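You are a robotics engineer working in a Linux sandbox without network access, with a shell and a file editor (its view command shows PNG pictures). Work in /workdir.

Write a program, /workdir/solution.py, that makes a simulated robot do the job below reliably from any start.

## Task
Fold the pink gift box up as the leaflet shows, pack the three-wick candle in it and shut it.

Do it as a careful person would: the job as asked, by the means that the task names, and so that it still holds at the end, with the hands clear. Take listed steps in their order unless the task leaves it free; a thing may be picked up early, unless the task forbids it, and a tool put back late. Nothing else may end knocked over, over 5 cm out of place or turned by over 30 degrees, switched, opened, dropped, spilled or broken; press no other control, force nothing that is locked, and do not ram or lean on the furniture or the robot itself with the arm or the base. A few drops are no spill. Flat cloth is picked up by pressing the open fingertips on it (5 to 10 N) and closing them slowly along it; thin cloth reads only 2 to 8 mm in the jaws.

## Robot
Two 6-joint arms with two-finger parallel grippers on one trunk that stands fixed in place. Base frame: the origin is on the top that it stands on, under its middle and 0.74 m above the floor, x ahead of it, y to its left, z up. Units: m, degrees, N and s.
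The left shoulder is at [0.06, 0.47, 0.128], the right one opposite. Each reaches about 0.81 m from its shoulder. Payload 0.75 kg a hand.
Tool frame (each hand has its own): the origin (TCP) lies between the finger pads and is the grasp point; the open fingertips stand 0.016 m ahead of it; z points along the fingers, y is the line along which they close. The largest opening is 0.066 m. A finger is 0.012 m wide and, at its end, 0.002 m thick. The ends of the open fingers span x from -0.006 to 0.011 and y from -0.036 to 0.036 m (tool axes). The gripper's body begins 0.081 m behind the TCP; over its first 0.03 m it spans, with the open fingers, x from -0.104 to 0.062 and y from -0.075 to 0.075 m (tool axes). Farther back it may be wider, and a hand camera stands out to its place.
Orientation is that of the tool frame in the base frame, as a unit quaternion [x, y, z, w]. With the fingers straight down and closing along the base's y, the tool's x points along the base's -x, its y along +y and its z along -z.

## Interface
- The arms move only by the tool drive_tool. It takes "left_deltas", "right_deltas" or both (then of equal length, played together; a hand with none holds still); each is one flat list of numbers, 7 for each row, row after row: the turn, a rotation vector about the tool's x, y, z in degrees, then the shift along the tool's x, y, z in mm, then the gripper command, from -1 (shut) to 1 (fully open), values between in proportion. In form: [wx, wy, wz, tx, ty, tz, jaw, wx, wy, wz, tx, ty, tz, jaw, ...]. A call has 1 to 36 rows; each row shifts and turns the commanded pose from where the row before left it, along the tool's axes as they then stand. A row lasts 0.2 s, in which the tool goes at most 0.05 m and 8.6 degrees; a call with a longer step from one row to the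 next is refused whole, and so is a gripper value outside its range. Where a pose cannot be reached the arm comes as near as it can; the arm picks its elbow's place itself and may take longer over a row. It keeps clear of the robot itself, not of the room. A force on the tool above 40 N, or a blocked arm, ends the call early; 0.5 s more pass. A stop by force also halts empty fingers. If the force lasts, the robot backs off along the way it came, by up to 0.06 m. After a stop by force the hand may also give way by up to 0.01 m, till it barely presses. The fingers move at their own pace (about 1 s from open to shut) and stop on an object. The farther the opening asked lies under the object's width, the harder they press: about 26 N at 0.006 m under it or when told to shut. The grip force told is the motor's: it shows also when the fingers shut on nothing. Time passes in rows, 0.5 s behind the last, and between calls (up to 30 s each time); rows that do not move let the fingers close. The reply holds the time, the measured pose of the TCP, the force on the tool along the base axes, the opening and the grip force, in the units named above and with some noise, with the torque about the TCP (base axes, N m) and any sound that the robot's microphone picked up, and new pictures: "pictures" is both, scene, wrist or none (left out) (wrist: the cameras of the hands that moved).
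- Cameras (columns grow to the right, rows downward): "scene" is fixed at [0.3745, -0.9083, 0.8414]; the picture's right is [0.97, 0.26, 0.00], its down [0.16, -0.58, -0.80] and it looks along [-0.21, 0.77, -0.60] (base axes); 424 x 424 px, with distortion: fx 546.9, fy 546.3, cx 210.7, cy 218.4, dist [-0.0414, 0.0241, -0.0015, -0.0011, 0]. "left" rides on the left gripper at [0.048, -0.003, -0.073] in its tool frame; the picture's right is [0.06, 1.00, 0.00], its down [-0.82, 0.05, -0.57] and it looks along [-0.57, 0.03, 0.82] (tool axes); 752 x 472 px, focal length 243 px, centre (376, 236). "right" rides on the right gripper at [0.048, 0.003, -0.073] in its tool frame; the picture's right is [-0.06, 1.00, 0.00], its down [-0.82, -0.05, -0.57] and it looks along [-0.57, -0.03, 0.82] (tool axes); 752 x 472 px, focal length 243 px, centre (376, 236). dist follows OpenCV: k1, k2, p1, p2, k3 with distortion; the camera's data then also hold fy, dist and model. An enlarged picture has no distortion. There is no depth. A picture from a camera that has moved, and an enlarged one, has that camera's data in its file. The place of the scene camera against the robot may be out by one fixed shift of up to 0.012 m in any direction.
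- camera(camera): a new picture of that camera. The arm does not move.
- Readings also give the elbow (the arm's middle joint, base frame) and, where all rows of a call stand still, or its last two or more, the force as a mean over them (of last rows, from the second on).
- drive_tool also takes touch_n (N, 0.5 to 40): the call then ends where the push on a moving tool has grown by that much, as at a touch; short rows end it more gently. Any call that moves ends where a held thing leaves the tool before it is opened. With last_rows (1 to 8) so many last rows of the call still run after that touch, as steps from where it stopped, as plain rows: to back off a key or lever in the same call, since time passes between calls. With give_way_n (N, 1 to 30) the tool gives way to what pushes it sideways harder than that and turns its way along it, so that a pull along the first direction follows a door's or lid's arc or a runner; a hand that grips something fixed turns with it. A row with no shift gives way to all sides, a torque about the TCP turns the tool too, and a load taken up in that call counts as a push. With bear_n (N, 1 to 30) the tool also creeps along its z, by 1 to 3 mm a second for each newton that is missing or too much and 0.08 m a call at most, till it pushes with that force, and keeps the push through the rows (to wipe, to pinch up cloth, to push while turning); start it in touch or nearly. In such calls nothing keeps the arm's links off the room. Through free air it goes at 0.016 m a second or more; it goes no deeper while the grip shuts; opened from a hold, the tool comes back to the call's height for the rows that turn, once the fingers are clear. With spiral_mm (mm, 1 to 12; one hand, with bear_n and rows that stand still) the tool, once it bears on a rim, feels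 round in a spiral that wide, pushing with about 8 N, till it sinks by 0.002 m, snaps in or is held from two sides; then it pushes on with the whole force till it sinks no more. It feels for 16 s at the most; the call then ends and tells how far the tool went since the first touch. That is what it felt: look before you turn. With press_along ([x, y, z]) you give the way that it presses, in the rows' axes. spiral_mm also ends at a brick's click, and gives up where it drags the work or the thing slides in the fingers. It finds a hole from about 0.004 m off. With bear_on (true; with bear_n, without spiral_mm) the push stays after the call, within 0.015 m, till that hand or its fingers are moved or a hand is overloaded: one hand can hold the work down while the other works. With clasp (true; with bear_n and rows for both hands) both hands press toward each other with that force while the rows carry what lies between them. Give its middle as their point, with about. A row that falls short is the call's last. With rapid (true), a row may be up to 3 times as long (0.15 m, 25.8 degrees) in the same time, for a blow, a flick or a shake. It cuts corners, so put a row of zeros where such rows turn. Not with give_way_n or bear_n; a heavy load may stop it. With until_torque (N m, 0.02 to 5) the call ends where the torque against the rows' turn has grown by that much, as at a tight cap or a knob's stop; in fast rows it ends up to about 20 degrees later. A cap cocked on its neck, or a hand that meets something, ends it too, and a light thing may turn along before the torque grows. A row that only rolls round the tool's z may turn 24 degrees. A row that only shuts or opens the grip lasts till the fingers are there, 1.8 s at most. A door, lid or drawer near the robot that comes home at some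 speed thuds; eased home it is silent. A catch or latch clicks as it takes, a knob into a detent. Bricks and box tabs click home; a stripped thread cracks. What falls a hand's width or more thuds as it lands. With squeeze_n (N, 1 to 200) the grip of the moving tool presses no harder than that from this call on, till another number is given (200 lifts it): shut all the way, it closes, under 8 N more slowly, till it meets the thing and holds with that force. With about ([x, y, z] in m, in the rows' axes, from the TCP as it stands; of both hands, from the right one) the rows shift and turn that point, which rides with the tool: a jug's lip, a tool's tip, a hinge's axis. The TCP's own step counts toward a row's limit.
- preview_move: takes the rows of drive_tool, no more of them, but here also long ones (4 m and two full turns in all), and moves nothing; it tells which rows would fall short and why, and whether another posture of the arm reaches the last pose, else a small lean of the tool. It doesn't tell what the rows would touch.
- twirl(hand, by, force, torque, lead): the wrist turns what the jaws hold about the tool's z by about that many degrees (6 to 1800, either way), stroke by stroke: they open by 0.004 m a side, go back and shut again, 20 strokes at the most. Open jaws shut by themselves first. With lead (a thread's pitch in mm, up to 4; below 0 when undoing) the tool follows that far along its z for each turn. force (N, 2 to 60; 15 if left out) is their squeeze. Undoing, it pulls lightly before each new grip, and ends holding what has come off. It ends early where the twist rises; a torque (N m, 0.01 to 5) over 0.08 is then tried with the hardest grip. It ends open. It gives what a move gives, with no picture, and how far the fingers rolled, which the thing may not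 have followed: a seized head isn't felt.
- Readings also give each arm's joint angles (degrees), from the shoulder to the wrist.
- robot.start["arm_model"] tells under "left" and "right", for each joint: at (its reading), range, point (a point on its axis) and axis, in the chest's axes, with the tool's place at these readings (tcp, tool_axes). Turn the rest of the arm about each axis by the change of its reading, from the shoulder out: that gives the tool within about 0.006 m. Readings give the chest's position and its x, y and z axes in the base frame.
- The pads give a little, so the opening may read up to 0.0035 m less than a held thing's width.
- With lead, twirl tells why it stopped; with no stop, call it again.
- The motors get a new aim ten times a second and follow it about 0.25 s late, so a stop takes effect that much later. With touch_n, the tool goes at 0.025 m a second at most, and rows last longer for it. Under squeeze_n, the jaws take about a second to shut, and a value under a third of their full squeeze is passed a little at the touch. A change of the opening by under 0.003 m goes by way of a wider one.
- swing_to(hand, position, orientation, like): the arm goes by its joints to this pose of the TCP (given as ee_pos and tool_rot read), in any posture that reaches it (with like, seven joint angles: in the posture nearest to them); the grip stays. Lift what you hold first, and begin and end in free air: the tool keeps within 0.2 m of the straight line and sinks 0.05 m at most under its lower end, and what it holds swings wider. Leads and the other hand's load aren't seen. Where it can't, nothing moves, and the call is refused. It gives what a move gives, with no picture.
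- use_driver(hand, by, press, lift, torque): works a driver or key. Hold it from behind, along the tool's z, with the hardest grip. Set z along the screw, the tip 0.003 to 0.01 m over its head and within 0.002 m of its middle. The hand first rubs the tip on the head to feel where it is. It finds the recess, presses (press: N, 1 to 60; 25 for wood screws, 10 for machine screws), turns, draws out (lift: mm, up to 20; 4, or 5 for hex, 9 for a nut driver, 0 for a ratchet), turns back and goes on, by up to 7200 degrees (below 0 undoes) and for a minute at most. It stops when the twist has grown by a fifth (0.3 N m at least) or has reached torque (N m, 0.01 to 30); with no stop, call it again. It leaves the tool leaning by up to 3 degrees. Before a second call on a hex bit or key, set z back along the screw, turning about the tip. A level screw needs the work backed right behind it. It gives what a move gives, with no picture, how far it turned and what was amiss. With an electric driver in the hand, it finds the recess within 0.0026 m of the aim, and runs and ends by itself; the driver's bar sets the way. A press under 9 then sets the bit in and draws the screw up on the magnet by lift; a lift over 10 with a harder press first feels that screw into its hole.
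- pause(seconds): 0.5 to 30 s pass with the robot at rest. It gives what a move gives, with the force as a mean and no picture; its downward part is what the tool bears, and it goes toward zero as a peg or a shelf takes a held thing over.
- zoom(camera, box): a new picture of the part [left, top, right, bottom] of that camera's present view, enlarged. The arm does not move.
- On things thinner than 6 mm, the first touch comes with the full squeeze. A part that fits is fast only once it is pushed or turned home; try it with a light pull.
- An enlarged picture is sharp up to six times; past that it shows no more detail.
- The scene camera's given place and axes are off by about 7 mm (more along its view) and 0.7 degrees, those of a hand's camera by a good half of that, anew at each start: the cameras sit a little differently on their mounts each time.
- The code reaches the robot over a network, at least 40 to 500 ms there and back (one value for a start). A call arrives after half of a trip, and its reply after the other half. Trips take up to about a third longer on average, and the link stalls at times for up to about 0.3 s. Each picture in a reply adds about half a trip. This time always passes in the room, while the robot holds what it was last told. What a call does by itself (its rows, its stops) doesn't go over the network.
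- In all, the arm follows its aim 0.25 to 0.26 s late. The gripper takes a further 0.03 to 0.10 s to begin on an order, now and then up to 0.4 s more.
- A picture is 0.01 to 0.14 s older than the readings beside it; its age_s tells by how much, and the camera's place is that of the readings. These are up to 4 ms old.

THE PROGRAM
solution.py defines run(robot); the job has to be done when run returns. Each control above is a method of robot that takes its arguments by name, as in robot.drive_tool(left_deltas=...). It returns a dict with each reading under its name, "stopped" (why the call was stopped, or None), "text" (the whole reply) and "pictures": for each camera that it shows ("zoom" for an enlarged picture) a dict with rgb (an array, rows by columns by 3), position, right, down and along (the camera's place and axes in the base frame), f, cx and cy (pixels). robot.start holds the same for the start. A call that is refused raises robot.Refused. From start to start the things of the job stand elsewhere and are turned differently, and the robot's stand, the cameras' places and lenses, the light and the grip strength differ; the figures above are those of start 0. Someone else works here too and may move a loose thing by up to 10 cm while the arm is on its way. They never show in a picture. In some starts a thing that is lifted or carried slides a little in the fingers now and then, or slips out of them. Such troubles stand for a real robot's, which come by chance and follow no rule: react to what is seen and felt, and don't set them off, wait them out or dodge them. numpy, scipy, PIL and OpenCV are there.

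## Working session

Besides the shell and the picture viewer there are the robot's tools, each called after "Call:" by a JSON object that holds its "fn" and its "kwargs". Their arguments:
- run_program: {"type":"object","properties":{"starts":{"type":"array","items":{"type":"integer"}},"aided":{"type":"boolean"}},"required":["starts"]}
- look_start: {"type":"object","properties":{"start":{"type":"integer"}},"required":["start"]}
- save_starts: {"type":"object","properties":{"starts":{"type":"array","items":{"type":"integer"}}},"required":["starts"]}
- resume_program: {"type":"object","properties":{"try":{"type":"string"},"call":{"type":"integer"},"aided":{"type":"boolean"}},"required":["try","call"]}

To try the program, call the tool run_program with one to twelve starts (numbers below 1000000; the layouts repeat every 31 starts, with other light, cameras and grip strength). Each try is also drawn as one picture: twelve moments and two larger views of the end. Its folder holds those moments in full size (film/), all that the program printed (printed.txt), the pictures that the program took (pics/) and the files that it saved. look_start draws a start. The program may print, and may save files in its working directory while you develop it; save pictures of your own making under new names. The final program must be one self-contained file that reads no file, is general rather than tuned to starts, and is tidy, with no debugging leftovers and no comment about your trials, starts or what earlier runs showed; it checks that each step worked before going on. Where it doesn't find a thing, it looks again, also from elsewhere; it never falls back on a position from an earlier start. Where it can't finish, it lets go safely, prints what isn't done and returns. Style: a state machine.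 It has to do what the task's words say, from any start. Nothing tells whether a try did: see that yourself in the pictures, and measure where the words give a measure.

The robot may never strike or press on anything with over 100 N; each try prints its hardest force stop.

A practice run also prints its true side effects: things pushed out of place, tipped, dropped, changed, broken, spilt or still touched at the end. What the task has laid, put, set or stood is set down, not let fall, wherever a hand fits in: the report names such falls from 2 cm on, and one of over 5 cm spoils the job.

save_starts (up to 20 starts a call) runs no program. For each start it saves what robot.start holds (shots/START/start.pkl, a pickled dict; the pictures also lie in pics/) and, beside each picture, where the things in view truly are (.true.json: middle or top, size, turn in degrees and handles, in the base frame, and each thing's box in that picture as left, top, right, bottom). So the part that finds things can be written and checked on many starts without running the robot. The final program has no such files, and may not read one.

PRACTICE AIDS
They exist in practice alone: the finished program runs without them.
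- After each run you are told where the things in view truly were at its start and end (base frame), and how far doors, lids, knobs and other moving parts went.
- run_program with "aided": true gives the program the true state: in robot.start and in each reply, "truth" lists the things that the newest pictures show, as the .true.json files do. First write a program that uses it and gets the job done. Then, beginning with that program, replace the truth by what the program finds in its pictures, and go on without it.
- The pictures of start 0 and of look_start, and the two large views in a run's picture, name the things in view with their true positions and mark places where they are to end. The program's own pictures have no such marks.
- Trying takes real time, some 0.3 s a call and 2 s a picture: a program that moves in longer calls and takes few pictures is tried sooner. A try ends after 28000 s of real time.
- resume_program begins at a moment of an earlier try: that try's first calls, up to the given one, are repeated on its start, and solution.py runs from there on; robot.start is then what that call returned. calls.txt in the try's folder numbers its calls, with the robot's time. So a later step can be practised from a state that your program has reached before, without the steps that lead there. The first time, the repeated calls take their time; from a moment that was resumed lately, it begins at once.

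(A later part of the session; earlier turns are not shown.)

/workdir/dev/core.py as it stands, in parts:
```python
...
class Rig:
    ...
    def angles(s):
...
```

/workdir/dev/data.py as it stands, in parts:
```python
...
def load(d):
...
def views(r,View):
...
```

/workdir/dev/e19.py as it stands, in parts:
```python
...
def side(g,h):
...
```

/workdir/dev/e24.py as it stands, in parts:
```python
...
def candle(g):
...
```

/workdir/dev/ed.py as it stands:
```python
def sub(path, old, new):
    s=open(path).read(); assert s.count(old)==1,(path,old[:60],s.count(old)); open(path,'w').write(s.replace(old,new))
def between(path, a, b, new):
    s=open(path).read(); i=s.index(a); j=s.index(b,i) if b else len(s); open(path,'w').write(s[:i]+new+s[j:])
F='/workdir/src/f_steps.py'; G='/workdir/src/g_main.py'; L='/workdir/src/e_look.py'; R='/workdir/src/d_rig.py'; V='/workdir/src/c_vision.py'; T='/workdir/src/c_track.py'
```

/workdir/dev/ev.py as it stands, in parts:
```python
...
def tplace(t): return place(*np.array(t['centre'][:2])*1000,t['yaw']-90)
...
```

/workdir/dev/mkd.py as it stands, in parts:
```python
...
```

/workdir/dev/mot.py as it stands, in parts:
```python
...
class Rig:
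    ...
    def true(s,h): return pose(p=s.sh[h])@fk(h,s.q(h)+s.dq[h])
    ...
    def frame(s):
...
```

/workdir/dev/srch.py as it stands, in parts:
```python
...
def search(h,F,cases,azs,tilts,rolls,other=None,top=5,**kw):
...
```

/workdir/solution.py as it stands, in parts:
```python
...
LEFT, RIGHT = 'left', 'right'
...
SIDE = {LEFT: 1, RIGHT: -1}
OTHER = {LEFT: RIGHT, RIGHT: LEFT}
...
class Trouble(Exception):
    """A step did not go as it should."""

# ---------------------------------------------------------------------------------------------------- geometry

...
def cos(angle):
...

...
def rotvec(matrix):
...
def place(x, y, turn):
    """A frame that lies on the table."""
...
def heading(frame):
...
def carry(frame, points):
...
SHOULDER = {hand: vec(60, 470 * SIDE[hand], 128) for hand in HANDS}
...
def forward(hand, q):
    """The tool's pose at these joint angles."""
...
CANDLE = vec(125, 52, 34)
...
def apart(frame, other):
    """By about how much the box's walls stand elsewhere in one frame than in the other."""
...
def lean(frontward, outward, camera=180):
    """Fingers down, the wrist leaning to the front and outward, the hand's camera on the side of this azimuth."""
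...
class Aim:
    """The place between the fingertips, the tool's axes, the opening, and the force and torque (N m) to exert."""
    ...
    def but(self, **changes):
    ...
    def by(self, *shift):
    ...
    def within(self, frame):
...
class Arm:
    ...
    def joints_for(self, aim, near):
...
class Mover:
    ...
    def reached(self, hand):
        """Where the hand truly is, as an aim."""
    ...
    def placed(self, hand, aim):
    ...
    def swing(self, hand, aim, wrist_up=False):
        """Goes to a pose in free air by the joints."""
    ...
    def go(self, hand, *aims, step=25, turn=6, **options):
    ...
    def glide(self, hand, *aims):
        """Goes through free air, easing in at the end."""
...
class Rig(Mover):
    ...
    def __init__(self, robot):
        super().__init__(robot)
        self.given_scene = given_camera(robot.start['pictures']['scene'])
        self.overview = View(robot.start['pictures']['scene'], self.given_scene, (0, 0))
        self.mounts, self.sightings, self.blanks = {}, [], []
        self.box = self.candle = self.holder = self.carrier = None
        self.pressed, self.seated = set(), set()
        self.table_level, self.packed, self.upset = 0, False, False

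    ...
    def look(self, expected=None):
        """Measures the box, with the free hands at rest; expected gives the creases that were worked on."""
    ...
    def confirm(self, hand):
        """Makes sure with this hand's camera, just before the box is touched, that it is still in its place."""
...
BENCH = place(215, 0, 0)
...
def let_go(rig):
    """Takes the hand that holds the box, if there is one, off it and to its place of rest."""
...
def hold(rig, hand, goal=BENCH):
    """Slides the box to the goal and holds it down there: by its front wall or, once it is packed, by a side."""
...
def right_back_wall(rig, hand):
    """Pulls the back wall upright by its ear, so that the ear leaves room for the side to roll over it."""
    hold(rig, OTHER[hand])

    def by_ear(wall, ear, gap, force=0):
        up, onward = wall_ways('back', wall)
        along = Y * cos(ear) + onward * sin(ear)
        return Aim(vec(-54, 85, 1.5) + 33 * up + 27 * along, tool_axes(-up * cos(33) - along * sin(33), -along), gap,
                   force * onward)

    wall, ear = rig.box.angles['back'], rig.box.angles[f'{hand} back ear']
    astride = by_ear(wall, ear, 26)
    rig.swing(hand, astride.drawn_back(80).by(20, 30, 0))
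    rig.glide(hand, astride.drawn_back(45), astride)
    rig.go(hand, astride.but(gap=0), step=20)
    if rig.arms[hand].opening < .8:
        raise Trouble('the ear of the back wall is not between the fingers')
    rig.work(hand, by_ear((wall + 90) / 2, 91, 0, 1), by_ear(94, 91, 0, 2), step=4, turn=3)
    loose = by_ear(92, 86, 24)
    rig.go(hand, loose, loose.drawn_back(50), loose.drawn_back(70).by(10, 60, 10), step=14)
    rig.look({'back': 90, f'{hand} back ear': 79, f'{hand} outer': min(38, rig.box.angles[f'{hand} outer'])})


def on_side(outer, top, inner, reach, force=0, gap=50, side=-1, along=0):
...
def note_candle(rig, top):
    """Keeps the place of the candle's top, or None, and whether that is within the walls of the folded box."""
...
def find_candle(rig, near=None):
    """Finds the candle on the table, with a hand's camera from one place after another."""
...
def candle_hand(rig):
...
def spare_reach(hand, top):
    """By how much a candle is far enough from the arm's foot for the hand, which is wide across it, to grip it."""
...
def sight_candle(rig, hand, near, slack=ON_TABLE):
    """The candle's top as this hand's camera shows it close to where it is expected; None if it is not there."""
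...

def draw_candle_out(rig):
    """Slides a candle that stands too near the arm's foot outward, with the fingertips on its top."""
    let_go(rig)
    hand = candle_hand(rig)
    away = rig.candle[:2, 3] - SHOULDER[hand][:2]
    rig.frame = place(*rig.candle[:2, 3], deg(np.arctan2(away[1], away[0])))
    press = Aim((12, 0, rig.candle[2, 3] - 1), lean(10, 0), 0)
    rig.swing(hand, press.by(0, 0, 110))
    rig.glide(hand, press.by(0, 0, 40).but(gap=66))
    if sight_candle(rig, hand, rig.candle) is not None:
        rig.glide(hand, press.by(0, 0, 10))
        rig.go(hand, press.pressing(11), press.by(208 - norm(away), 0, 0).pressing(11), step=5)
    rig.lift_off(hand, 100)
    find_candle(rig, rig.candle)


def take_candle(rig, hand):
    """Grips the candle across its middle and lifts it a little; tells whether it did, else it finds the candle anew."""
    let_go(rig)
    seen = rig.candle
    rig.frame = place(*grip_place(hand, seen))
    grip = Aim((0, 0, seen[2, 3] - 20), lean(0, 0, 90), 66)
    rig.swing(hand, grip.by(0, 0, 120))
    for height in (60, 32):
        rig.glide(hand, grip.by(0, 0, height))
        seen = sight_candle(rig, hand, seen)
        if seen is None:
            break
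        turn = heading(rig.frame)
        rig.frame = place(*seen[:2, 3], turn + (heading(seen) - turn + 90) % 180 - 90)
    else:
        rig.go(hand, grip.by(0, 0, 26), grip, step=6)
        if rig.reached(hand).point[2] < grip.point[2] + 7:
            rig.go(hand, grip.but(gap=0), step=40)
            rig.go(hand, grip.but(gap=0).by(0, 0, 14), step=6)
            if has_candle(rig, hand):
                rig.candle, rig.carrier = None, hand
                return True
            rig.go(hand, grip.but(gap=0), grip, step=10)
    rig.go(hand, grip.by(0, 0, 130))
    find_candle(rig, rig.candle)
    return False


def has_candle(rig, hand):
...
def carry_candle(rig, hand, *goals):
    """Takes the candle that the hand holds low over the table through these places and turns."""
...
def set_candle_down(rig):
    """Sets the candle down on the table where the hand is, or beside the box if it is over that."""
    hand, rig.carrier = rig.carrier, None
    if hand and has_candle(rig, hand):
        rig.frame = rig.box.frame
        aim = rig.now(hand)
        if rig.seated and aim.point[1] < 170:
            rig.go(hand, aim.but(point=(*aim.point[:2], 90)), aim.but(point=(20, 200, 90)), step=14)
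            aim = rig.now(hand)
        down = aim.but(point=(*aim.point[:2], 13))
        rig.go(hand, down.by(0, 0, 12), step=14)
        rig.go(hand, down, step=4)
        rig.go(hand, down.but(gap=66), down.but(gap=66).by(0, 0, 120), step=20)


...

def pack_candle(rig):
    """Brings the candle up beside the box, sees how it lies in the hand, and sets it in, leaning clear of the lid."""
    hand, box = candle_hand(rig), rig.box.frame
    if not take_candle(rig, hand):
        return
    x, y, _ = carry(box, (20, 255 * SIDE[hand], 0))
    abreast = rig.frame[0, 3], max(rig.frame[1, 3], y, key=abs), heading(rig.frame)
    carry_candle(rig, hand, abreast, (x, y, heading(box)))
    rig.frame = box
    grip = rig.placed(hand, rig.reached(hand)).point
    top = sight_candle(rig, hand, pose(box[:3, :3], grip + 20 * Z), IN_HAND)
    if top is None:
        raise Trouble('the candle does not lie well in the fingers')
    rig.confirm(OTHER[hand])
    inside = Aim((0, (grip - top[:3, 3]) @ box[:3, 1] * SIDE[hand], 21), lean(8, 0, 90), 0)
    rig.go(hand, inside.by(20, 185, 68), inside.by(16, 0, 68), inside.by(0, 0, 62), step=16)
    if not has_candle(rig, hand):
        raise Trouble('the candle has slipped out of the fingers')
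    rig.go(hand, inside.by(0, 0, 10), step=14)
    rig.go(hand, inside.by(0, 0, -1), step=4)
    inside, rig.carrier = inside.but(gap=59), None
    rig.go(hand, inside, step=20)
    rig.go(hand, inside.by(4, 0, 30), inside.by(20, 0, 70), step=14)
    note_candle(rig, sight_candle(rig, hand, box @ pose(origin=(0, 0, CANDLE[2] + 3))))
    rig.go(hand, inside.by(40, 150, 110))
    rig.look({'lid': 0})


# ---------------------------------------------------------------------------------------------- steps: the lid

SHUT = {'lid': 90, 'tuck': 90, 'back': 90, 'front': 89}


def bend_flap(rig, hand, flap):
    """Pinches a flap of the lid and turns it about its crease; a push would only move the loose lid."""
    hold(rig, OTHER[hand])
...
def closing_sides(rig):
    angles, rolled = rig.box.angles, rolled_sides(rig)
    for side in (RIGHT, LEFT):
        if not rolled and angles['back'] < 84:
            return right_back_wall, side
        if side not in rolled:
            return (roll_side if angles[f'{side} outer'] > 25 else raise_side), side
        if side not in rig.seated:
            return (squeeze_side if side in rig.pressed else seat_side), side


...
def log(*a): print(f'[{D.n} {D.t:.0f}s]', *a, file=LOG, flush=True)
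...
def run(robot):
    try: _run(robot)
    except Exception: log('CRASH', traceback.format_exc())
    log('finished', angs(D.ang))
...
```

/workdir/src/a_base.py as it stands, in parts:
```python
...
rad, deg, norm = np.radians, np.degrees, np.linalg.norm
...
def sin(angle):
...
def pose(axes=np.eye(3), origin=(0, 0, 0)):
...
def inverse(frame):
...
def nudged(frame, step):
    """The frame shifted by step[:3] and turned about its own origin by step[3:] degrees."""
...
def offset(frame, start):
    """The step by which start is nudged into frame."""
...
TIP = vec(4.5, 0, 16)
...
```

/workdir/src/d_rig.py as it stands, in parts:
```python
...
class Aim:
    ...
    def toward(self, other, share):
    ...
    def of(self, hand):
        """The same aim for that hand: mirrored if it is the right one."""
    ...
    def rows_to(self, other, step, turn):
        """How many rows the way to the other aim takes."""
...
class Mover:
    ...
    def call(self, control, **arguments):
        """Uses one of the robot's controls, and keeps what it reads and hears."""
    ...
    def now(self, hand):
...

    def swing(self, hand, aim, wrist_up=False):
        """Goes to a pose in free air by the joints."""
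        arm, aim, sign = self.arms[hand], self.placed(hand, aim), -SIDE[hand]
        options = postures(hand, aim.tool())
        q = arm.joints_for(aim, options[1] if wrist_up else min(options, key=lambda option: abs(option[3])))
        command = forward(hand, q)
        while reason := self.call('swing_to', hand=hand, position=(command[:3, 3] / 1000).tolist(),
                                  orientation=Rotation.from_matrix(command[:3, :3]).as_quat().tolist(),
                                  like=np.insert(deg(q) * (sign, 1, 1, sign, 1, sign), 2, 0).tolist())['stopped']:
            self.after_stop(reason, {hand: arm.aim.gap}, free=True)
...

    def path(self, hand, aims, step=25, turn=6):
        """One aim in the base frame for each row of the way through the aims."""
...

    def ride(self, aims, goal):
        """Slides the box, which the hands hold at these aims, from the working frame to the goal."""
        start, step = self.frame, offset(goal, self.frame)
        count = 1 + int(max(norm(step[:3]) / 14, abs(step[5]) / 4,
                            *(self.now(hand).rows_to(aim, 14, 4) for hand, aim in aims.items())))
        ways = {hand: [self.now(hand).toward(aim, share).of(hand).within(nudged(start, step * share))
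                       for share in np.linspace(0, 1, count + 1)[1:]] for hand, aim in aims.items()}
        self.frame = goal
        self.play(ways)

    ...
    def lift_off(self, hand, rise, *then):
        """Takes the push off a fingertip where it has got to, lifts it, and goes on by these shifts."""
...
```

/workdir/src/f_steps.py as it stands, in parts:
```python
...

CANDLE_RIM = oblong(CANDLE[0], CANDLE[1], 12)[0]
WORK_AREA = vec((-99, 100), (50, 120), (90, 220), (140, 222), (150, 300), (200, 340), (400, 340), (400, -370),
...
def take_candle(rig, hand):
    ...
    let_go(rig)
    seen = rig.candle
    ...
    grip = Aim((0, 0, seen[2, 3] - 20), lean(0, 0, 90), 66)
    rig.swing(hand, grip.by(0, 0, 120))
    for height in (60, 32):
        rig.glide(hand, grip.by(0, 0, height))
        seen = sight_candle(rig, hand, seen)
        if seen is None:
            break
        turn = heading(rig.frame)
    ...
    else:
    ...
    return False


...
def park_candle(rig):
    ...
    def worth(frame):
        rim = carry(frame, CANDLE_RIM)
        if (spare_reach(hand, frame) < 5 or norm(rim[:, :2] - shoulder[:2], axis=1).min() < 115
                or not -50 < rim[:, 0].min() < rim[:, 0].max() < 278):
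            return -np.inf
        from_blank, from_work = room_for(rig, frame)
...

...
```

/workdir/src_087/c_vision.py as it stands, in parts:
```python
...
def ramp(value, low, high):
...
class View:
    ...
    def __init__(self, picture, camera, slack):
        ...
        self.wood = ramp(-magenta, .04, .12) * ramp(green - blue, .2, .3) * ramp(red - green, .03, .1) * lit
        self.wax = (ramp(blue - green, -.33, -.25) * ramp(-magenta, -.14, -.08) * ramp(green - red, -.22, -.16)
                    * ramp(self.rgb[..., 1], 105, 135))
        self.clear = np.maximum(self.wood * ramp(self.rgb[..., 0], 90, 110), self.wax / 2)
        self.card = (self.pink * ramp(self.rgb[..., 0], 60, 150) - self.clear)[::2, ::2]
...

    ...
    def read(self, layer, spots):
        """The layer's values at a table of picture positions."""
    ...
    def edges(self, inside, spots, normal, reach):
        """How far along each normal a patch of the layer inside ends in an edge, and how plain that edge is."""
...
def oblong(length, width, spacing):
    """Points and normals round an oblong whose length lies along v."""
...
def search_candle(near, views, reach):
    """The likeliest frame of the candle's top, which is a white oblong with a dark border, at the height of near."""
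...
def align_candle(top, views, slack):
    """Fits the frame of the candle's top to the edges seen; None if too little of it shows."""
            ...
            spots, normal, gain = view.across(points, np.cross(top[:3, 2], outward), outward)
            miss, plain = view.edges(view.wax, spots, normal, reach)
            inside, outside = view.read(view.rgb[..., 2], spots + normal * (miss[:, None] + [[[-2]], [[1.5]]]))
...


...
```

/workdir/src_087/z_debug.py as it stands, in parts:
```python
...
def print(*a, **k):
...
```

```bash
cd /workdir && sed -i 's/<40 and np.dot(j\[.along.\],cam\[:3,2\])>.985 and np.dot(j\[.right.\],cam\[:3,0\])>.985/<50 and np.dot(j["along"],cam[:3,2])>.975 and np.dot(j["right"],cam[:3,0])>.975/' dev/data.py && cat > /tmp/e2.py <<'E'
exec(open('/workdir/dev/ed.py').read())
sub(V,'''        self.wax = (ramp(blue - green, -.33, -.25) * ramp(-magenta, -.14, -.08) * ramp(green - red, -.22, -.16)
                    * ramp(self.rgb[..., 1], 105, 135))
''','''        light = self.rgb[..., 1] / np.median(np.r_[self.rgb[..., 1][self.wood > .8], 140])
        white = ramp(blue - green, -.33, -.25) * ramp(-magenta, -.14, -.08) * ramp(green - red, -.22, -.16)
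        self.wax, self.shaded_wax = white * ramp(light, .72, .92), white * ramp(light, .45, .6)
''')
sub(V,"view.edges(view.wax, spots, normal, reach)","view.edges(view.shaded_wax, spots, normal, reach)")
E
python3 /tmp/e2.py; cat > dev/evc1.py <<'E'
"candle finder on recorded looks: search + align, against the result found then / truth"
exec(open('/workdir/dev/ev.py').read())
import os
from multiprocessing import Pool
ON_TABLE, IN_HAND = (20, 20, 1.5, .7, .7, 10), (10, 10, 4, 4, 4, 3)
def job(d):
    try: R=data.load(d)
    except IndexError: return os.path.basename(d)+' unreadable'
    out=[]; last=None
    for r in R:
        if r['kind']!='candle' or r['tcandle'] is None or r['n']==last: continue
        last=r['n']; vs=data.views(r,View); t=tplace(r['tcandle']); held=abs(r['hands']['left'][1]-51)<4
        near=r['frame']
        if len(vs)>1: near=search_candle(pose(origin=(*near[:2,3]+(30,-40),34)),vs,168)
        top=align_candle(near,vs,IN_HAND if held else ON_TABLE)
        if top is None and len(vs)==1: top=align_candle(search_candle(near,vs,16),vs,IN_HAND if held else ON_TABLE)
        tag='H' if held else 'S' if len(vs)>1 else ''
        if top is None: out.append(f"{r['n']}{tag}:NONE" + ('' if r['found'] is None else '!!')); continue
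        if r['found'] is None: out.append(f"{r['n']}{tag}:new{norm(top[:2,3]-t[:2,3]):.0f}")
        elif norm(top[:3,3]-r['found'][:3,3])>2: out.append(f"{r['n']}{tag}:d{norm(top[:3,3]-r['found'][:3,3]):.0f}")
        if held:
            tool=r['hands']['left'][0]; loc=inverse(tool)@top
            out.append(f"[depth {TIP[2]-loc[2,3]:.1f} along {loc[0,3]-TIP[0]:.1f} tilt {deg(np.arccos(-loc[2,2])):.1f}]")
    return os.path.basename(d)+' '+' '.join(out)
if __name__=='__main__':
    with Pool(8) as p:
        for s in p.map(job,sorted(glob.glob('/workdir/runs/'+(sys.argv[1] if len(sys.argv)>1 else '08[078]')+'_*'))): print(s)
E
nproc; python3 dev/evc1.py
```

```text
2
080_start12 [depth 18.9 along 1.1 tilt 0.6]
080_start14 [depth 19.0 along -1.0 tilt 0.7]
080_start15 [depth 19.4 along 0.2 tilt 0.2]
080_start16 [depth 20.0 along 0.6 tilt 0.5]
080_start18 [depth 19.4 along -0.1 tilt 0.4]
080_start20 [depth 20.8 along 0.8 tilt 0.4]
087_start21 [depth 18.9 along 0.3 tilt 0.3]
087_start23 [depth 18.6 along 0.9 tilt 0.3]
087_start24 307:NONE [depth 19.2 along -1.3 tilt 0.4]
087_start25 [depth 16.6 along -0.3 tilt 0.3]
087_start26 [depth 16.2 along 1.4 tilt 0.1]
087_start27 [depth 17.4 along -0.3 tilt 0.2]
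088_start59 22S:d2 [depth 16.9 along 1.0 tilt 0.1]
088_start61 39:NONE
088_start62 [depth 2.9 along -5.1 tilt 0.7]
088_start68 [depth 12.0 along -0.4 tilt 0.3]
088_start69 [depth 17.7 along 0.7 tilt 0.6]
088_start70 329:new4 [depth 19.1 along 0.0 tilt 0.7]
088_start71 
088_start73 [depth 19.5 along 2.6 tilt 0.8]
088_start75 38:NONE [depth 17.3 along -0.4 tilt 0.2]
088_start79 313H:new4 [depth 17.0 along 0.7 tilt 0.3] 336H:new4 [depth 21.6 along -0.3 tilt 0.3] 359H:new4 [depth 19.8 along 0.7 tilt 0.5] 382H:new4 [depth 19.3 along 0.8 tilt 0.5] 405H:new4 [depth 19.8 along -1.6 tilt 0.7] 428H:new4 [depth 19.7 along 0.2 tilt 0.4]
```

```bash
cd /workdir && for d in runs/08[078]_*; do echo "$(basename $d) $(grep -h -A1 -E 'set_candle_down' $d/log.txt | grep -o 'l g5[0-9] e\[[-0-9,]*\]' | sed -n 2p) pack: $(grep -h -E 'pack_candle:' $d/log.txt | grep -o 'l g[0-9]* e\[[-0-9,]*\]' | head -4| tr '\n' ' ')"; done; grep -h "candle got" runs/088_start68/log.txt | tail -4 | cut -c1-120;  grep -h "candle got" runs/087_start26/log.txt | tail -2 | cut -c1-120
```

```text
080_start12 l g51 e[0,-1,2] pack: l g52 e[-1,1,-1] l g52 e[-2,1,-5] l g52 e[-1,1,-5] l g52 e[-1,0,1] 
080_start14 l g52 e[-1,0,1] pack: l g52 e[0,1,0] l g52 e[0,0,-5] l g52 e[0,1,-6] l g52 e[0,0,-1] 
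080_start15 l g52 e[-1,2,0] pack: l g52 e[-1,1,-1] l g52 e[-2,2,-5] l g52 e[-1,1,-6] l g52 e[-1,0,0] 
080_start16 l g52 e[-1,0,1] pack: l g52 e[-1,1,-3] l g52 e[-2,1,-6] l g52 e[-1,0,-5] l g52 e[-1,0,0] 
080_start18 l g51 e[-1,0,2] pack: l g52 e[-1,0,-2] l g52 e[-1,1,-4] l g52 e[-2,0,-4] l g52 e[-2,0,0] 
080_start20 l g51 e[-2,0,0] pack: l g52 e[0,0,-2] l g52 e[-1,2,-6] l g52 e[-3,2,-5] l g52 e[-2,0,-1] 
087_start21 l g52 e[-1,0,1] pack: l g51 e[-1,0,-4] l g51 e[-2,2,-6] l g52 e[-2,0,1] l g59 e[-2,-1,2] 
087_start23 l g52 e[-1,0,1] pack: l g52 e[0,1,-7] l g52 e[0,2,-6] l g52 e[-1,1,0] l g59 e[-2,0,-1] 
087_start24 l g52 e[0,0,0] pack: l g52 e[0,1,-5] l g52 e[-1,2,-6] l g51 e[0,1,-1] l g59 e[-3,1,-1] 
087_start25 l g52 e[0,0,1] pack: l g52 e[-1,1,-7] l g52 e[-1,2,-6] l g51 e[-2,0,1] l g59 e[-3,0,0] 
087_start26 l g52 e[0,1,-1] pack: l g51 e[0,2,-7] l g51 e[0,0,-6] l g51 e[0,0,3] l g59 e[-1,-1,1] 
087_start27  pack: l g52 e[-1,1,-6] l g52 e[-2,1,-4] l g52 e[-1,0,2] l g59 e[-1,-1,1] 
088_start59 l g52 e[-1,1,1] pack: l g52 e[2,0,-8] l g52 e[0,1,-4] l g52 e[1,0,2] l g58 e[0,-1,1] 
088_start61  pack: 
088_start62 l g51 e[-1,1,0] pack: l g52 e[1,1,-4] l g52 e[-1,0,-1] l g52 e[-3,-2,6] l g59 e[-2,-2,4] 
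088_start68 l g52 e[0,0,4] pack: l g51 e[0,2,-5] l g51 e[-1,2,-4] l g52 e[-2,1,4] l g59 e[-2,0,2] 
088_start69 l g52 e[0,-1,1] pack: l g52 e[2,2,-3] l g52 e[0,2,-4] l g52 e[0,1,2] l g59 e[-1,0,2] 
088_start70 l g51 e[0,0,0] pack: l g52 e[0,0,-6] l g52 e[-2,2,-6] l g52 e[-2,1,0] l g59 e[-3,1,-1] 
088_start71  pack: 
088_start73 l g52 e[0,2,1] pack: l g51 e[1,0,-9] l g51 e[-1,1,-7] l g51 e[-1,0,0] l g59 e[-1,-1,-1] 
088_start75  pack: l g52 e[1,0,-6] l g52 e[0,-1,-6] l g52 e[-1,-1,1] l g59 e[-2,0,0] 
088_start79 l g51 e[1,0,1] pack: 
[350 766s]   candle got [30.5, 248.1, -60.2] 33 true ([25.0, 247.0, 120.0], 0.017, 0)
[352 768s]   candle got [30.6, 248.1, -60.2] 33 true ([25.0, 247.0, 120.0], 0.017, 0)
[358 780s]   candle got [236.2, 250.9, 0.2] 39 true ([230.0, 252.0, -180.0], 0.024, 0)
[365 794s]   candle got [215.0, -3.8, 0.2] 36 true ([211.0, -3.0, -180.0], 0.02, 0)
[361 760s]   candle got [238.1, 249.5, -0.6] 45 true ([234.0, 251.0, 0.0], 0.029, 1)
[368 774s]   candle got [218.0, -8.4, -0.2] 36 true ([217.0, -6.0, 0.0], 0.02, 0)
```

```bash
cd /workdir && cat > /tmp/e3.py <<'E'
exec(open('/workdir/dev/ed.py').read())
between(F,'def draw_candle_out(rig):','def take_candle(','''def push_candle_out(rig):
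    """Pushes a candle that stands too near the arm's foot outward, with both fingertips behind its long side."""
    let_go(rig)
    hand, top = candle_hand(rig), rig.candle
    rig.frame = place(*top[:2, 3], heading(top) + 180 * ((top[:3, 3] - SHOULDER[hand]) @ top[:3, 0] < 0))
    way = next(way for way in range(10, 300, 4) if spare_reach(hand, rig.frame @ pose(origin=way * X)) > 12)
    behind = Aim((-41, 0, top[2, 3] - 11), lean(24, 0), 40)
    rig.swing(hand, behind.by(50, 0, 120))
    rig.glide(hand, behind.by(40, 0, 50).but(gap=66))
    if sight_candle(rig, hand, top) is not None:
        rig.glide(hand, behind.by(0, 0, 24))
        rig.go(hand, behind, behind.by(way + 5, 0, 0), step=5)
        rig.go(hand, behind.by(way, 0, 4), behind.by(way, 0, 30), step=10)
    rig.go(hand, behind.by(way + 20, 0, 120))
    find_candle(rig, top)


''')
between(F,'def pack_candle(rig):','# ------------------------------------------------------------------','''def pack_candle(rig):
    """Brings the candle up beside the box, sees how it lies in the hand, and sets it in, leaning clear of the lid."""
    hand = candle_hand(rig)
    if apart(rig.box.frame, BENCH) > 40:
        hold(rig, OTHER[hand])
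    if not take_candle(rig, hand):
        return
    box = rig.box.frame
    x, y, _ = carry(box, (20, 255 * SIDE[hand], 0))
    abreast = rig.frame[0, 3], max(rig.frame[1, 3], y, key=abs), heading(rig.frame)
    carry_candle(rig, hand, abreast, (x, y, heading(box)))
    rig.frame = box
    rig.confirm(OTHER[hand])
    grip = rig.placed(hand, rig.reached(hand)).point
    top = sight_candle(rig, hand, pose(box[:3, :3], grip + 20 * Z), IN_HAND)
    if top is None or top[2, 3] - grip[2] < 9 or top[2, 2] < cos(6):
        raise Trouble('the candle has slid in the fingers')
    _, along, rise = (grip - top[:3, 3]) @ box[:3, :3]
    inside = Aim((0, along * SIDE[hand], CANDLE[2] + 4 + rise), lean(8, 0, 90), 0)
    rig.go(hand, inside.by(20, 185, 78), inside.by(16, 0, 78), inside.by(0, 0, 68), step=16)
    if not has_candle(rig, hand):
        raise Trouble('the candle has slipped out of the fingers')
    rig.confirm(OTHER[hand])
    rig.go(hand, inside.by(0, 0, 12), step=14)
    rig.go(hand, inside, step=4)
    inside, rig.carrier = inside.but(gap=59), None
    rig.go(hand, inside, step=20)
    rig.go(hand, inside.by(4, 0, 30), inside.by(20, 0, 70), step=14)
    top = sight_candle(rig, hand, box @ pose(origin=(0, 0, CANDLE[2] + 3)))
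    rig.go(hand, inside.by(40, 150, 110))
    rig.look({'lid': 0})
    note_candle(rig, top)


''')
sub(F,"aim.but(point=(*aim.point[:2], 90)), aim.but(point=(20, 200, 90))","aim.but(point=(*aim.point[:2], 105)), aim.but(point=(20, 200, 105))")
s=open(G).read().replace('draw_candle_out','push_candle_out'); open(G,'w').write(s)
sub(G,"""MORE_TRIES = {find_candle: 6, push_candle_out: 6, park_candle: 6, pack_candle: 6, flip_ear: 7, right_back_wall: 6,
              seat_side: 6, recover: 15}""","""MORE_TRIES = {find_candle: 10, push_candle_out: 6, park_candle: 6, pack_candle: 8, drag_blank: 6, flip_ear: 7,
              right_back_wall: 6, seat_side: 6, recover: 15}""")
# back wall
sub(G,"if not rolled and angles['back'] < 84:","if not rolled and angles['back'] < min(84, rig.most_upright - 2):")
sub(L,"self.table_level, self.packed, self.upset = 0, False, False","self.table_level, self.most_upright = 0, 90\n        self.packed = self.upset = False")
sub(F,"""f'{hand} outer': min(38, rig.box.angles[f'{hand} outer'])})
""","""f'{hand} outer': min(38, rig.box.angles[f'{hand} outer'])})
    rig.most_upright = max(rig.box.angles['back'], 80)
""")
E
python3 /tmp/e3.py; cat > dev/p_reach.py <<'E'
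def push_candle_out(rig):
    hand = LEFT; arm = rig.arms[hand]
    rig.frame = place(*SHOULDER[hand][:2], -60)
    rig.swing(hand, Aim((170, 0, 140), lean(24, 0), 40)); rig.go(hand, Aim((170, 0, 100), lean(24, 0), 40))
    for az in (-90, -60, -20):
        rig.frame = place(*SHOULDER[hand][:2], az)
        for tilt, rel in ((16, 0), (24, 0), (32, 0), (24, 35)):
            row = []
            for z in (16, 24):
                for r in (90, 100, 108, 116, 124, 132):
                    aim = rig.placed(hand, Aim((0, 0, z), lean(tilt, 0), 40).within(place(r, 0, rel)))
                    step = inverse(arm.command) @ forward(hand, arm.joints_for(aim, arm.goal))
                    t = rig.robot.preview_move(left_deltas=[*deg(rotvec(step[:3, :3])), *step[:3, 3], .2])['text']
                    if (az, tilt, z, r, rel) in ((-60, 24, 24, 90, 0), (-60, 24, 24, 132, 0)): log(t[:500])
                    m = re.search(r'([0-9.]+) m', t); row.append(f"{r}:{'ok' if 'short' not in t or 'no row' in t.lower() else m and m[1]}")
                row.append('|')
            log(az, tilt, rel, *row)
    raise SystemExit
E
python3 dev/mkd.py from=088_start71:35 patch=dev/p_reach.py attrs="{'most_upright':90}"; sed -i 's/except Exception: log/except BaseException: log/' solution.py
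```

```text
088_start71 35 draw_candle_out
```

Call:
{"fn": "resume_program", "kwargs": {"try": "088_start71", "call": 35, "aided": true}}

```text
start 71: the program ran to its end; ended at 122 s after 146 calls; force stops 0; side effects: none; picture: runs/089_start71/film.png
truly, at the start (base frame, m): pink gift box middle [0.156, -0.062, 0.002], turned 66.0 degrees; three-wick candle middle [0.136, 0.343, 0.017], turned 17.0 degrees; pink gift box inside top [0.153, -0.061, 0.003], turned 66.0 degrees; pink gift box right front ear middle [0.273, 0.004, 0.002], turned to -0.0 degrees (shut 90.0, open 0.0); pink gift box front wall middle [0.229, -0.095, 0.002], turned to 0.0 degrees (shut 90.0, open 0.0); pink gift box right outer wall middle [0.204, 0.042, 0.002], turned to -0.0 degrees (shut 90.0, open 0.0); pink gift box right wall top middle [0.217, 0.07, 0.002], turned to 0.0 degrees (shut 90.0, open 0.0); pink gift box right inner wall middle [0.229, 0.096, 0.002], turned to 0.0 degrees (shut 90.0, open 0.0); pink gift box left front ear middle [0.184, -0.194, 0.002], turned to -0.0 degrees (shut 90.0, open 0.0); pink gift box right back ear middle [0.129, 0.069, 0.002], turned to 0.0 degrees (shut 90.0, open 0.0); pink gift box back wall middle [0.083, -0.029, 0.002], turned to -0.0 degrees (shut 90.0, open 0.0); pink gift box left outer wall middle [0.109, -0.167, 0.002], turned to -0.0 degrees (shut 90.0, open 0.0); pink gift box left wall top middle [0.096, -0.194, 0.002], turned to 0.0 degrees (shut 90.0, open 0.0); pink gift box right lid wing middle [0.05, 0.092, 0.002], turned to 0.0 degrees (shut 90.0, open 0.0); pink gift box left back ear middle [0.039, -0.128, 0.002], turned to 0.0 degrees (shut 90.0, open 0.0); pink gift box left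 inner wall middle [0.084, -0.221, 0.002], turned to 0.0 degrees (shut 90.0, open 0.0)
truly, at the end (base frame, m): pink gift box middle [0.174, -0.015, 0.002], turned 95.0 degrees; three-wick candle middle [0.136, 0.343, 0.017], turned 17.0 degrees; pink gift box inside top [0.17, -0.015, 0.003], turned 95.0 degrees; pink gift box left inner wall middle [0.19, -0.189, 0.002], turned to -0.0 degrees (shut 90.0, open 0.0); pink gift box left wall top middle [0.187, -0.159, 0.002], turned to 1.1 degrees (shut 90.0, open 0.0); pink gift box left front ear middle [0.263, -0.116, 0.002], turned to 0.2 degrees (shut 90.0, open 0.0); pink gift box right inner wall middle [0.159, 0.158, 0.002], turned to -0.0 degrees (shut 90.0, open 0.0); pink gift box left outer wall middle [0.184, -0.13, 0.002], turned to -0.0 degrees (shut 90.0, open 0.0); pink gift box right wall top middle [0.161, 0.129, 0.002], turned to 1.1 degrees (shut 90.0, open 0.0); pink gift box left back ear middle [0.105, -0.13, 0.002], turned to 0.1 degrees (shut 90.0, open 0.0); pink gift box right outer wall middle [0.164, 0.099, 0.002], turned to -0.0 degrees (shut 90.0, open 0.0); pink gift box right front ear middle [0.243, 0.1, 0.002], turned to 0.1 degrees (shut 90.0, open 0.0); pink gift box front wall middle [0.254, -0.008, 0.002], turned to 0.2 degrees (shut 90.0, open 0.0); pink gift box right back ear middle [0.086, 0.086, 0.002], turned to 0.1 degrees (shut 90.0, open 0.0); pink gift box back wall middle [0.094, -0.022, 0.002], turned to -0.0 degrees (shut 90.0, open 0.0); pink gift box left lid wing middle [0.023, -0.125, 0.002], turned to 0.2 degrees (shut 90.0, open 0.0)
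truly, parts that move: pink gift box right front ear turns from 90 (shut) to 0 (open) degrees: -0 at the start, -0 to 0.1 on the way, 0.1 at the end; pink gift box front wall turns from 90 (shut) to 0 (open) degrees: 0 at the start, 0 to 0.2 on the way, 0.2 at the end; pink gift box right outer wall turns from 90 (shut) to 0 (open) degrees: -0 at the start, -0.1 to -0 on the way, -0 at the end; pink gift box right wall top turns from 90 (shut) to 0 (open) degrees: 0 at the start, 0 to 1.1 on the way, 1.1 at the end; pink gift box right inner wall turns from 90 (shut) to 0 (open) degrees: 0 at the start, 0 to 0 on the way, -0 at the end; pink gift box left front ear turns from 90 (shut) to 0 (open) degrees: -0 at the start, -0 to 0.2 on the way, 0.2 at the end; pink gift box right back ear turns from 90 (shut) to 0 (open) degrees: 0 at the start, 0 to 0.1 on the way, 0.1 at the end; pink gift box back wall turns from 90 (shut) to 0 (open) degrees: -0 at the start, -0 to -0 on the way, -0 at the end
```

```bash
cd /workdir && cut -c1-420 runs/089*/log.txt | head -40
```

```text
[35 0s] == push_candle_out
[37 73s]      . push_candle_out:2078   | l g40 e[0,0,1] F[1,-1,6]
[37 73s] -90 16 0 90:0.043 100:0.029 108:0.012 116:ok 124:ok 132:ok | 90:0.041 100:0.028 108:0.014 116:ok 124:ok 132:ok |
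[37 73s] -90 24 0 90:0.043 100:0.03 108:0.004 116:ok 124:ok 132:ok | 90:0.041 100:0.028 108:0.013 116:ok 124:ok 132:ok |
[37 73s] -90 32 0 90:0.043 100:0.03 108:ok 116:ok 124:ok 132:ok | 90:0.042 100:0.029 108:0.014 116:ok 124:ok 132:ok |
[37 73s] -90 24 35 90:0.049 100:0.034 108:0.02 116:0.009 124:ok 132:ok | 90:0.048 100:0.033 108:0.019 116:0.005 124:ok 132:ok |
[37 73s] -60 16 0 90:0.039 100:0.027 108:0.013 116:ok 124:ok 132:ok | 90:0.038 100:0.025 108:0.012 116:ok 124:ok 132:ok |
[37 73s] left hand would fall short: row 1 (row 1: the arm would meet the robot's body; short by 0.038 m and 0.0 degrees; no clear posture reaches the last pose from here)
[37 73s] every row is in reach
[37 73s] -60 24 0 90:0.039 100:0.027 108:0.012 116:ok 124:ok 132:ok | 90:0.038 100:0.025 108:0.014 116:ok 124:ok 132:ok |
[37 73s] -60 32 0 90:0.039 100:0.027 108:0.008 116:ok 124:ok 132:ok | 90:0.038 100:0.025 108:0.014 116:ok 124:ok 132:ok |
[37 73s] -60 24 35 90:0.051 100:0.039 108:0.03 116:0.018 124:0.008 132:ok | 90:0.049 100:0.037 108:0.028 116:0.017 124:0.006 132:ok |
[37 73s] -20 16 0 90:0.073 100:0.062 108:0.046 116:ok 124:ok 132:ok | 90:0.071 100:0.06 108:0.045 116:ok 124:ok 132:ok |
[37 73s] -20 24 0 90:0.074 100:0.062 108:0.047 116:ok 124:ok 132:ok | 90:0.071 100:0.061 108:0.045 116:ok 124:ok 132:ok |
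[37 73s] -20 32 0 90:0.074 100:0.064 108:0.047 116:ok 124:ok 132:ok | 90:0.072 100:0.062 108:0.046 116:ok 124:ok 132:ok |
[37 73s] -20 24 35 90:0.087 100:0.079 108:0.071 116:0.059 124:0.04 132:ok | 90:0.084 100:0.077 108:0.069 116:0.058 124:0.039 132:ok |
[37 73s] CRASH Traceback (most recent call last):
  File "solution.py", line 2071, in run
    try: _run(robot)
         ~~~~^^^^^^^
  File "solution.py", line 1949, in run
    action(rig, *arguments)
    ~~~~~~^^^^^^^^^^^^^^^^^
  File "solution.py", line 2092, in push_candle_out
    raise SystemExit
SystemExit

[37 73s] finished 
```

```bash
cd /workdir && cat > /tmp/e4.py <<'E'
exec(open('/workdir/dev/ed.py').read())
between(F,'def push_candle_out(rig):','def take_candle(','''def facing_out(hand, point):
    """The frame at this point of the table whose u points away from the arm's foot."""
    x, y = point[:2] - SHOULDER[hand][:2]
    return place(*point[:2], deg(np.arctan2(y, x)))


def clear_of_edge(frame):
    """Whether a candle there keeps to the part of the table that lies under the blank and the robot."""
    x = carry(frame, CANDLE_RIM)[:, 0]
    return -50 < x.min() and x.max() < 278


def push_candle_out(rig):
    """Pushes a candle that stands too near the arm's foot away, at the best point of its side that is in reach."""
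    def worth(push):
        point, normal = push
        lever = np.cross(normal, point)[2]
        share = 40 / (36 ** 2 + lever ** 2)
        end = top @ place(*-36 ** 2 * share * normal[:2], deg(lever * share))
        return spare_reach(hand, end) + 10 * clear_of_edge(end)

    let_go(rig)
    hand = candle_hand(rig)
    rig.frame = facing_out(hand, rig.candle[:3, 3])
    tip = Aim((0, 0, rig.candle[2, 3] - 11), lean(18, 0), 0)
    rig.swing(hand, tip.by(10, 0, 120))
    rig.glide(hand, tip.by(0, 0, 60).but(gap=66))
    top = sight_candle(rig, hand, rig.candle)
    for point, normal in sorted(zip(*CANDLE_SIDES), key=worth, reverse=True) if top is not None else ():
        start, end = carry(top, [point + 14 * normal, point - 40 * normal])
        rig.frame = facing_out(hand, start)
        if norm((start - SHOULDER[hand])[:2]) > 112 and rig.can_reach(hand, tip):
            rig.glide(hand, tip.by(0, 0, 28))
            rig.go(hand, tip, step=5)
            rig.ride({hand: tip}, facing_out(hand, end), step=6)
            break
    rig.lift_off(hand, 90)
    find_candle(rig, rig.candle)


''')
sub(F,"CANDLE_RIM = oblong(CANDLE[0], CANDLE[1], 12)[0]","CANDLE_RIM, CANDLE_NORMAL = oblong(CANDLE[0], CANDLE[1], 12)")
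sub(F,"zip(*CANDLE_SIDES)","zip(CANDLE_RIM, CANDLE_NORMAL)")
sub(F,'''    for point, normal in sorted(zip(CANDLE_RIM, CANDLE_NORMAL), key=worth, reverse=True) if top is not None else ():
''','''    pushes = [] if top is None else sorted(zip(CANDLE_RIM, CANDLE_NORMAL), key=worth, reverse=True)
    for point, normal in pushes:
''')
sub(F,'''        rim = carry(frame, CANDLE_RIM)
        if (spare_reach(hand, frame) < 5 or norm(rim[:, :2] - shoulder[:2], axis=1).min() < 115
                or not -50 < rim[:, 0].min() < rim[:, 0].max() < 278):
''','''        from_foot = norm((carry(frame, CANDLE_RIM) - shoulder)[:, :2], axis=1).min()
        if spare_reach(hand, frame) < 5 or from_foot < 115 or not clear_of_edge(frame):
''')
sub(F,'''    rig.swing(hand, grip.by(0, 0, 120))
    for height in (60, 32):
''','''    rig.swing(hand, grip.by(0, 0, 120))
    if not rig.can_reach(hand, grip):
        push_candle_out(rig)
        return False
    for height in (60, 32):
''')
sub(R,'''    def ride(self, aims, goal):
        """Slides the box, which the hands hold at these aims, from the working frame to the goal."""
        start, step = self.frame, offset(goal, self.frame)
        count = 1 + int(max(norm(step[:3]) / 14, abs(step[5]) / 4,
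                            *(self.now(hand).rows_to(aim, 14, 4) for hand, aim in aims.items())))
        ways = {hand: [self.now(hand).toward(aim, share).of(hand).within(nudged(start, step * share))
''','''    def ride(self, aims, goal, step=14):
        """Moves what the hands hold or push at these aims from the working frame to the goal."""
        start, change = self.frame, offset(goal, self.frame)
        count = 1 + int(max(norm(change[:3]) / step, abs(change[5]) / 4,
                            *(self.now(hand).rows_to(aim, step, 4) for hand, aim in aims.items())))
        ways = {hand: [self.now(hand).toward(aim, share).of(hand).within(nudged(start, change * share))
''')
sub(R,'''    def swing(self, hand''','''    def can_reach(self, hand, aim):
        """Whether the arm gets straight to the aim, clear of the robot itself."""
        arm = self.arms[hand]
        step = inverse(arm.command) @ forward(hand, arm.joints_for(self.placed(hand, aim), arm.goal))
        row = [*deg(rotvec(step[:3, :3])), *step[:3, 3], aim.gap / 33 - 1]
        return 'fall short' not in self.call('preview_move', **{f'{hand}_deltas': row})['text']

    def swing(self, hand''')
E
python3 /tmp/e4.py; python3 - <<'E'
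import json,glob,numpy as np
out=[]
for s in range(31):
    for f in glob.glob(f'/workdir/shots/{s}/pics/*.true.json'):
        t=json.load(open(f)); t=t if isinstance(t,list) else t.get('things') or list(t.values())[0]
        c=[x for x in t if 'candle' in x['name']]
        if c:
            c=c[0]; a=np.array(c['centre'][:2])*1000-(60,470); y=np.radians(c['yaw']-90); r=np.linalg.norm(a); d=abs(a@(np.cos(y),np.sin(y)))/r
            out.append((round(r-142-45*min(1,1.5*d)),s,round(r),round(d,2))); break
print(sorted(out)[:10],len(out))
E
python3 dev/mkd.py from=088_start71:35 attrs="{'most_upright':90}" stop=survey_again
```

```text
[(-39, 9, 148, np.float64(0.97)), (-15, 2, 172, np.float64(0.83)), (-13, 6, 174, np.float64(1.0)), (-5, 27, 179, np.float64(0.61)), (-2, 19, 185, np.float64(0.93)), (0, 1, 187, np.float64(0.97)), (0, 26, 170, np.float64(0.41)), (1, 10, 188, np.float64(0.89)), (7, 8, 182, np.float64(0.5)), (13, 24, 200, np.float64(0.88))] 31
088_start71 35 draw_candle_out
```

Call:
{"fn": "resume_program", "kwargs": {"try": "088_start71", "call": 35, "aided": true}}

```text
start 71: the program ran to its end; ended at 210 s after 79 calls; force stops 0; side effects: none; picture: runs/090_start71/film.png
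truly, at the start (base frame, m): pink gift box middle [0.156, -0.062, 0.002], turned 66.0 degrees; three-wick candle middle [0.136, 0.343, 0.017], turned 17.0 degrees; pink gift box inside top [0.153, -0.061, 0.003], turned 66.0 degrees; pink gift box right front ear middle [0.273, 0.004, 0.002], turned to -0.0 degrees (shut 90.0, open 0.0); pink gift box front wall middle [0.229, -0.095, 0.002], turned to 0.0 degrees (shut 90.0, open 0.0); pink gift box right outer wall middle [0.204, 0.042, 0.002], turned to -0.0 degrees (shut 90.0, open 0.0); pink gift box right wall top middle [0.217, 0.07, 0.002], turned to 0.0 degrees (shut 90.0, open 0.0); pink gift box right inner wall middle [0.229, 0.096, 0.002], turned to 0.0 degrees (shut 90.0, open 0.0); pink gift box left front ear middle [0.184, -0.194, 0.002], turned to -0.0 degrees (shut 90.0, open 0.0); pink gift box right back ear middle [0.129, 0.069, 0.002], turned to 0.0 degrees (shut 90.0, open 0.0); pink gift box back wall middle [0.083, -0.029, 0.002], turned to -0.0 degrees (shut 90.0, open 0.0); pink gift box left outer wall middle [0.109, -0.167, 0.002], turned to -0.0 degrees (shut 90.0, open 0.0); pink gift box left wall top middle [0.096, -0.194, 0.002], turned to 0.0 degrees (shut 90.0, open 0.0); pink gift box right lid wing middle [0.05, 0.092, 0.002], turned to 0.0 degrees (shut 90.0, open 0.0); pink gift box left back ear middle [0.039, -0.128, 0.002], turned to 0.0 degrees (shut 90.0, open 0.0); pink gift box left inner wall middle [0.084, -0.221, 0.002], turned to 0.0 degrees (shut 90.0, open 0.0)
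truly, at the end (base frame, m): pink gift box middle [0.174, -0.015, 0.002], turned 95.0 degrees; three-wick candle middle [0.136, 0.343, 0.017], turned 17.0 degrees; pink gift box inside top [0.17, -0.015, 0.003], turned 95.0 degrees; pink gift box left inner wall middle [0.19, -0.189, 0.002], turned to -0.0 degrees (shut 90.0, open 0.0); pink gift box left wall top middle [0.187, -0.159, 0.002], turned to 1.1 degrees (shut 90.0, open 0.0); pink gift box right inner wall middle [0.159, 0.158, 0.002], turned to -0.0 degrees (shut 90.0, open 0.0); pink gift box left front ear middle [0.263, -0.116, 0.002], turned to 0.2 degrees (shut 90.0, open 0.0); pink gift box right front ear middle [0.243, 0.1, 0.002], turned to 0.1 degrees (shut 90.0, open 0.0); pink gift box left outer wall middle [0.184, -0.13, 0.002], turned to -0.0 degrees (shut 90.0, open 0.0); pink gift box right wall top middle [0.161, 0.129, 0.002], turned to 1.1 degrees (shut 90.0, open 0.0); pink gift box right outer wall middle [0.164, 0.099, 0.002], turned to -0.0 degrees (shut 90.0, open 0.0); pink gift box left back ear middle [0.105, -0.13, 0.002], turned to 0.1 degrees (shut 90.0, open 0.0); pink gift box front wall middle [0.254, -0.008, 0.002], turned to 0.2 degrees (shut 90.0, open 0.0); pink gift box right back ear middle [0.086, 0.086, 0.002], turned to 0.1 degrees (shut 90.0, open 0.0); pink gift box back wall middle [0.094, -0.022, 0.002], turned to -0.0 degrees (shut 90.0, open 0.0); pink gift box left lid wing middle [0.023, -0.125, 0.002], turned to 0.2 degrees (shut 90.0, open 0.0)
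truly, parts that move: pink gift box right front ear turns from 90 (shut) to 0 (open) degrees: -0 at the start, -0 to 0.1 on the way, 0.1 at the end; pink gift box front wall turns from 90 (shut) to 0 (open) degrees: 0 at the start, 0 to 0.2 on the way, 0.2 at the end; pink gift box right outer wall turns from 90 (shut) to 0 (open) degrees: -0 at the start, -0 to -0 on the way, -0 at the end; pink gift box right wall top turns from 90 (shut) to 0 (open) degrees: 0 at the start, 0 to 1.1 on the way, 1.1 at the end; pink gift box right inner wall turns from 90 (shut) to 0 (open) degrees: 0 at the start, 0 to 0 on the way, -0 at the end; pink gift box left front ear turns from 90 (shut) to 0 (open) degrees: -0 at the start, -0 to 0.2 on the way, 0.2 at the end; pink gift box right back ear turns from 90 (shut) to 0 (open) degrees: 0 at the start, 0 to 0.1 on the way, 0.1 at the end; pink gift box back wall turns from 90 (shut) to 0 (open) degrees: -0 at the start, -0 to -0 on the way, -0 at the end
```

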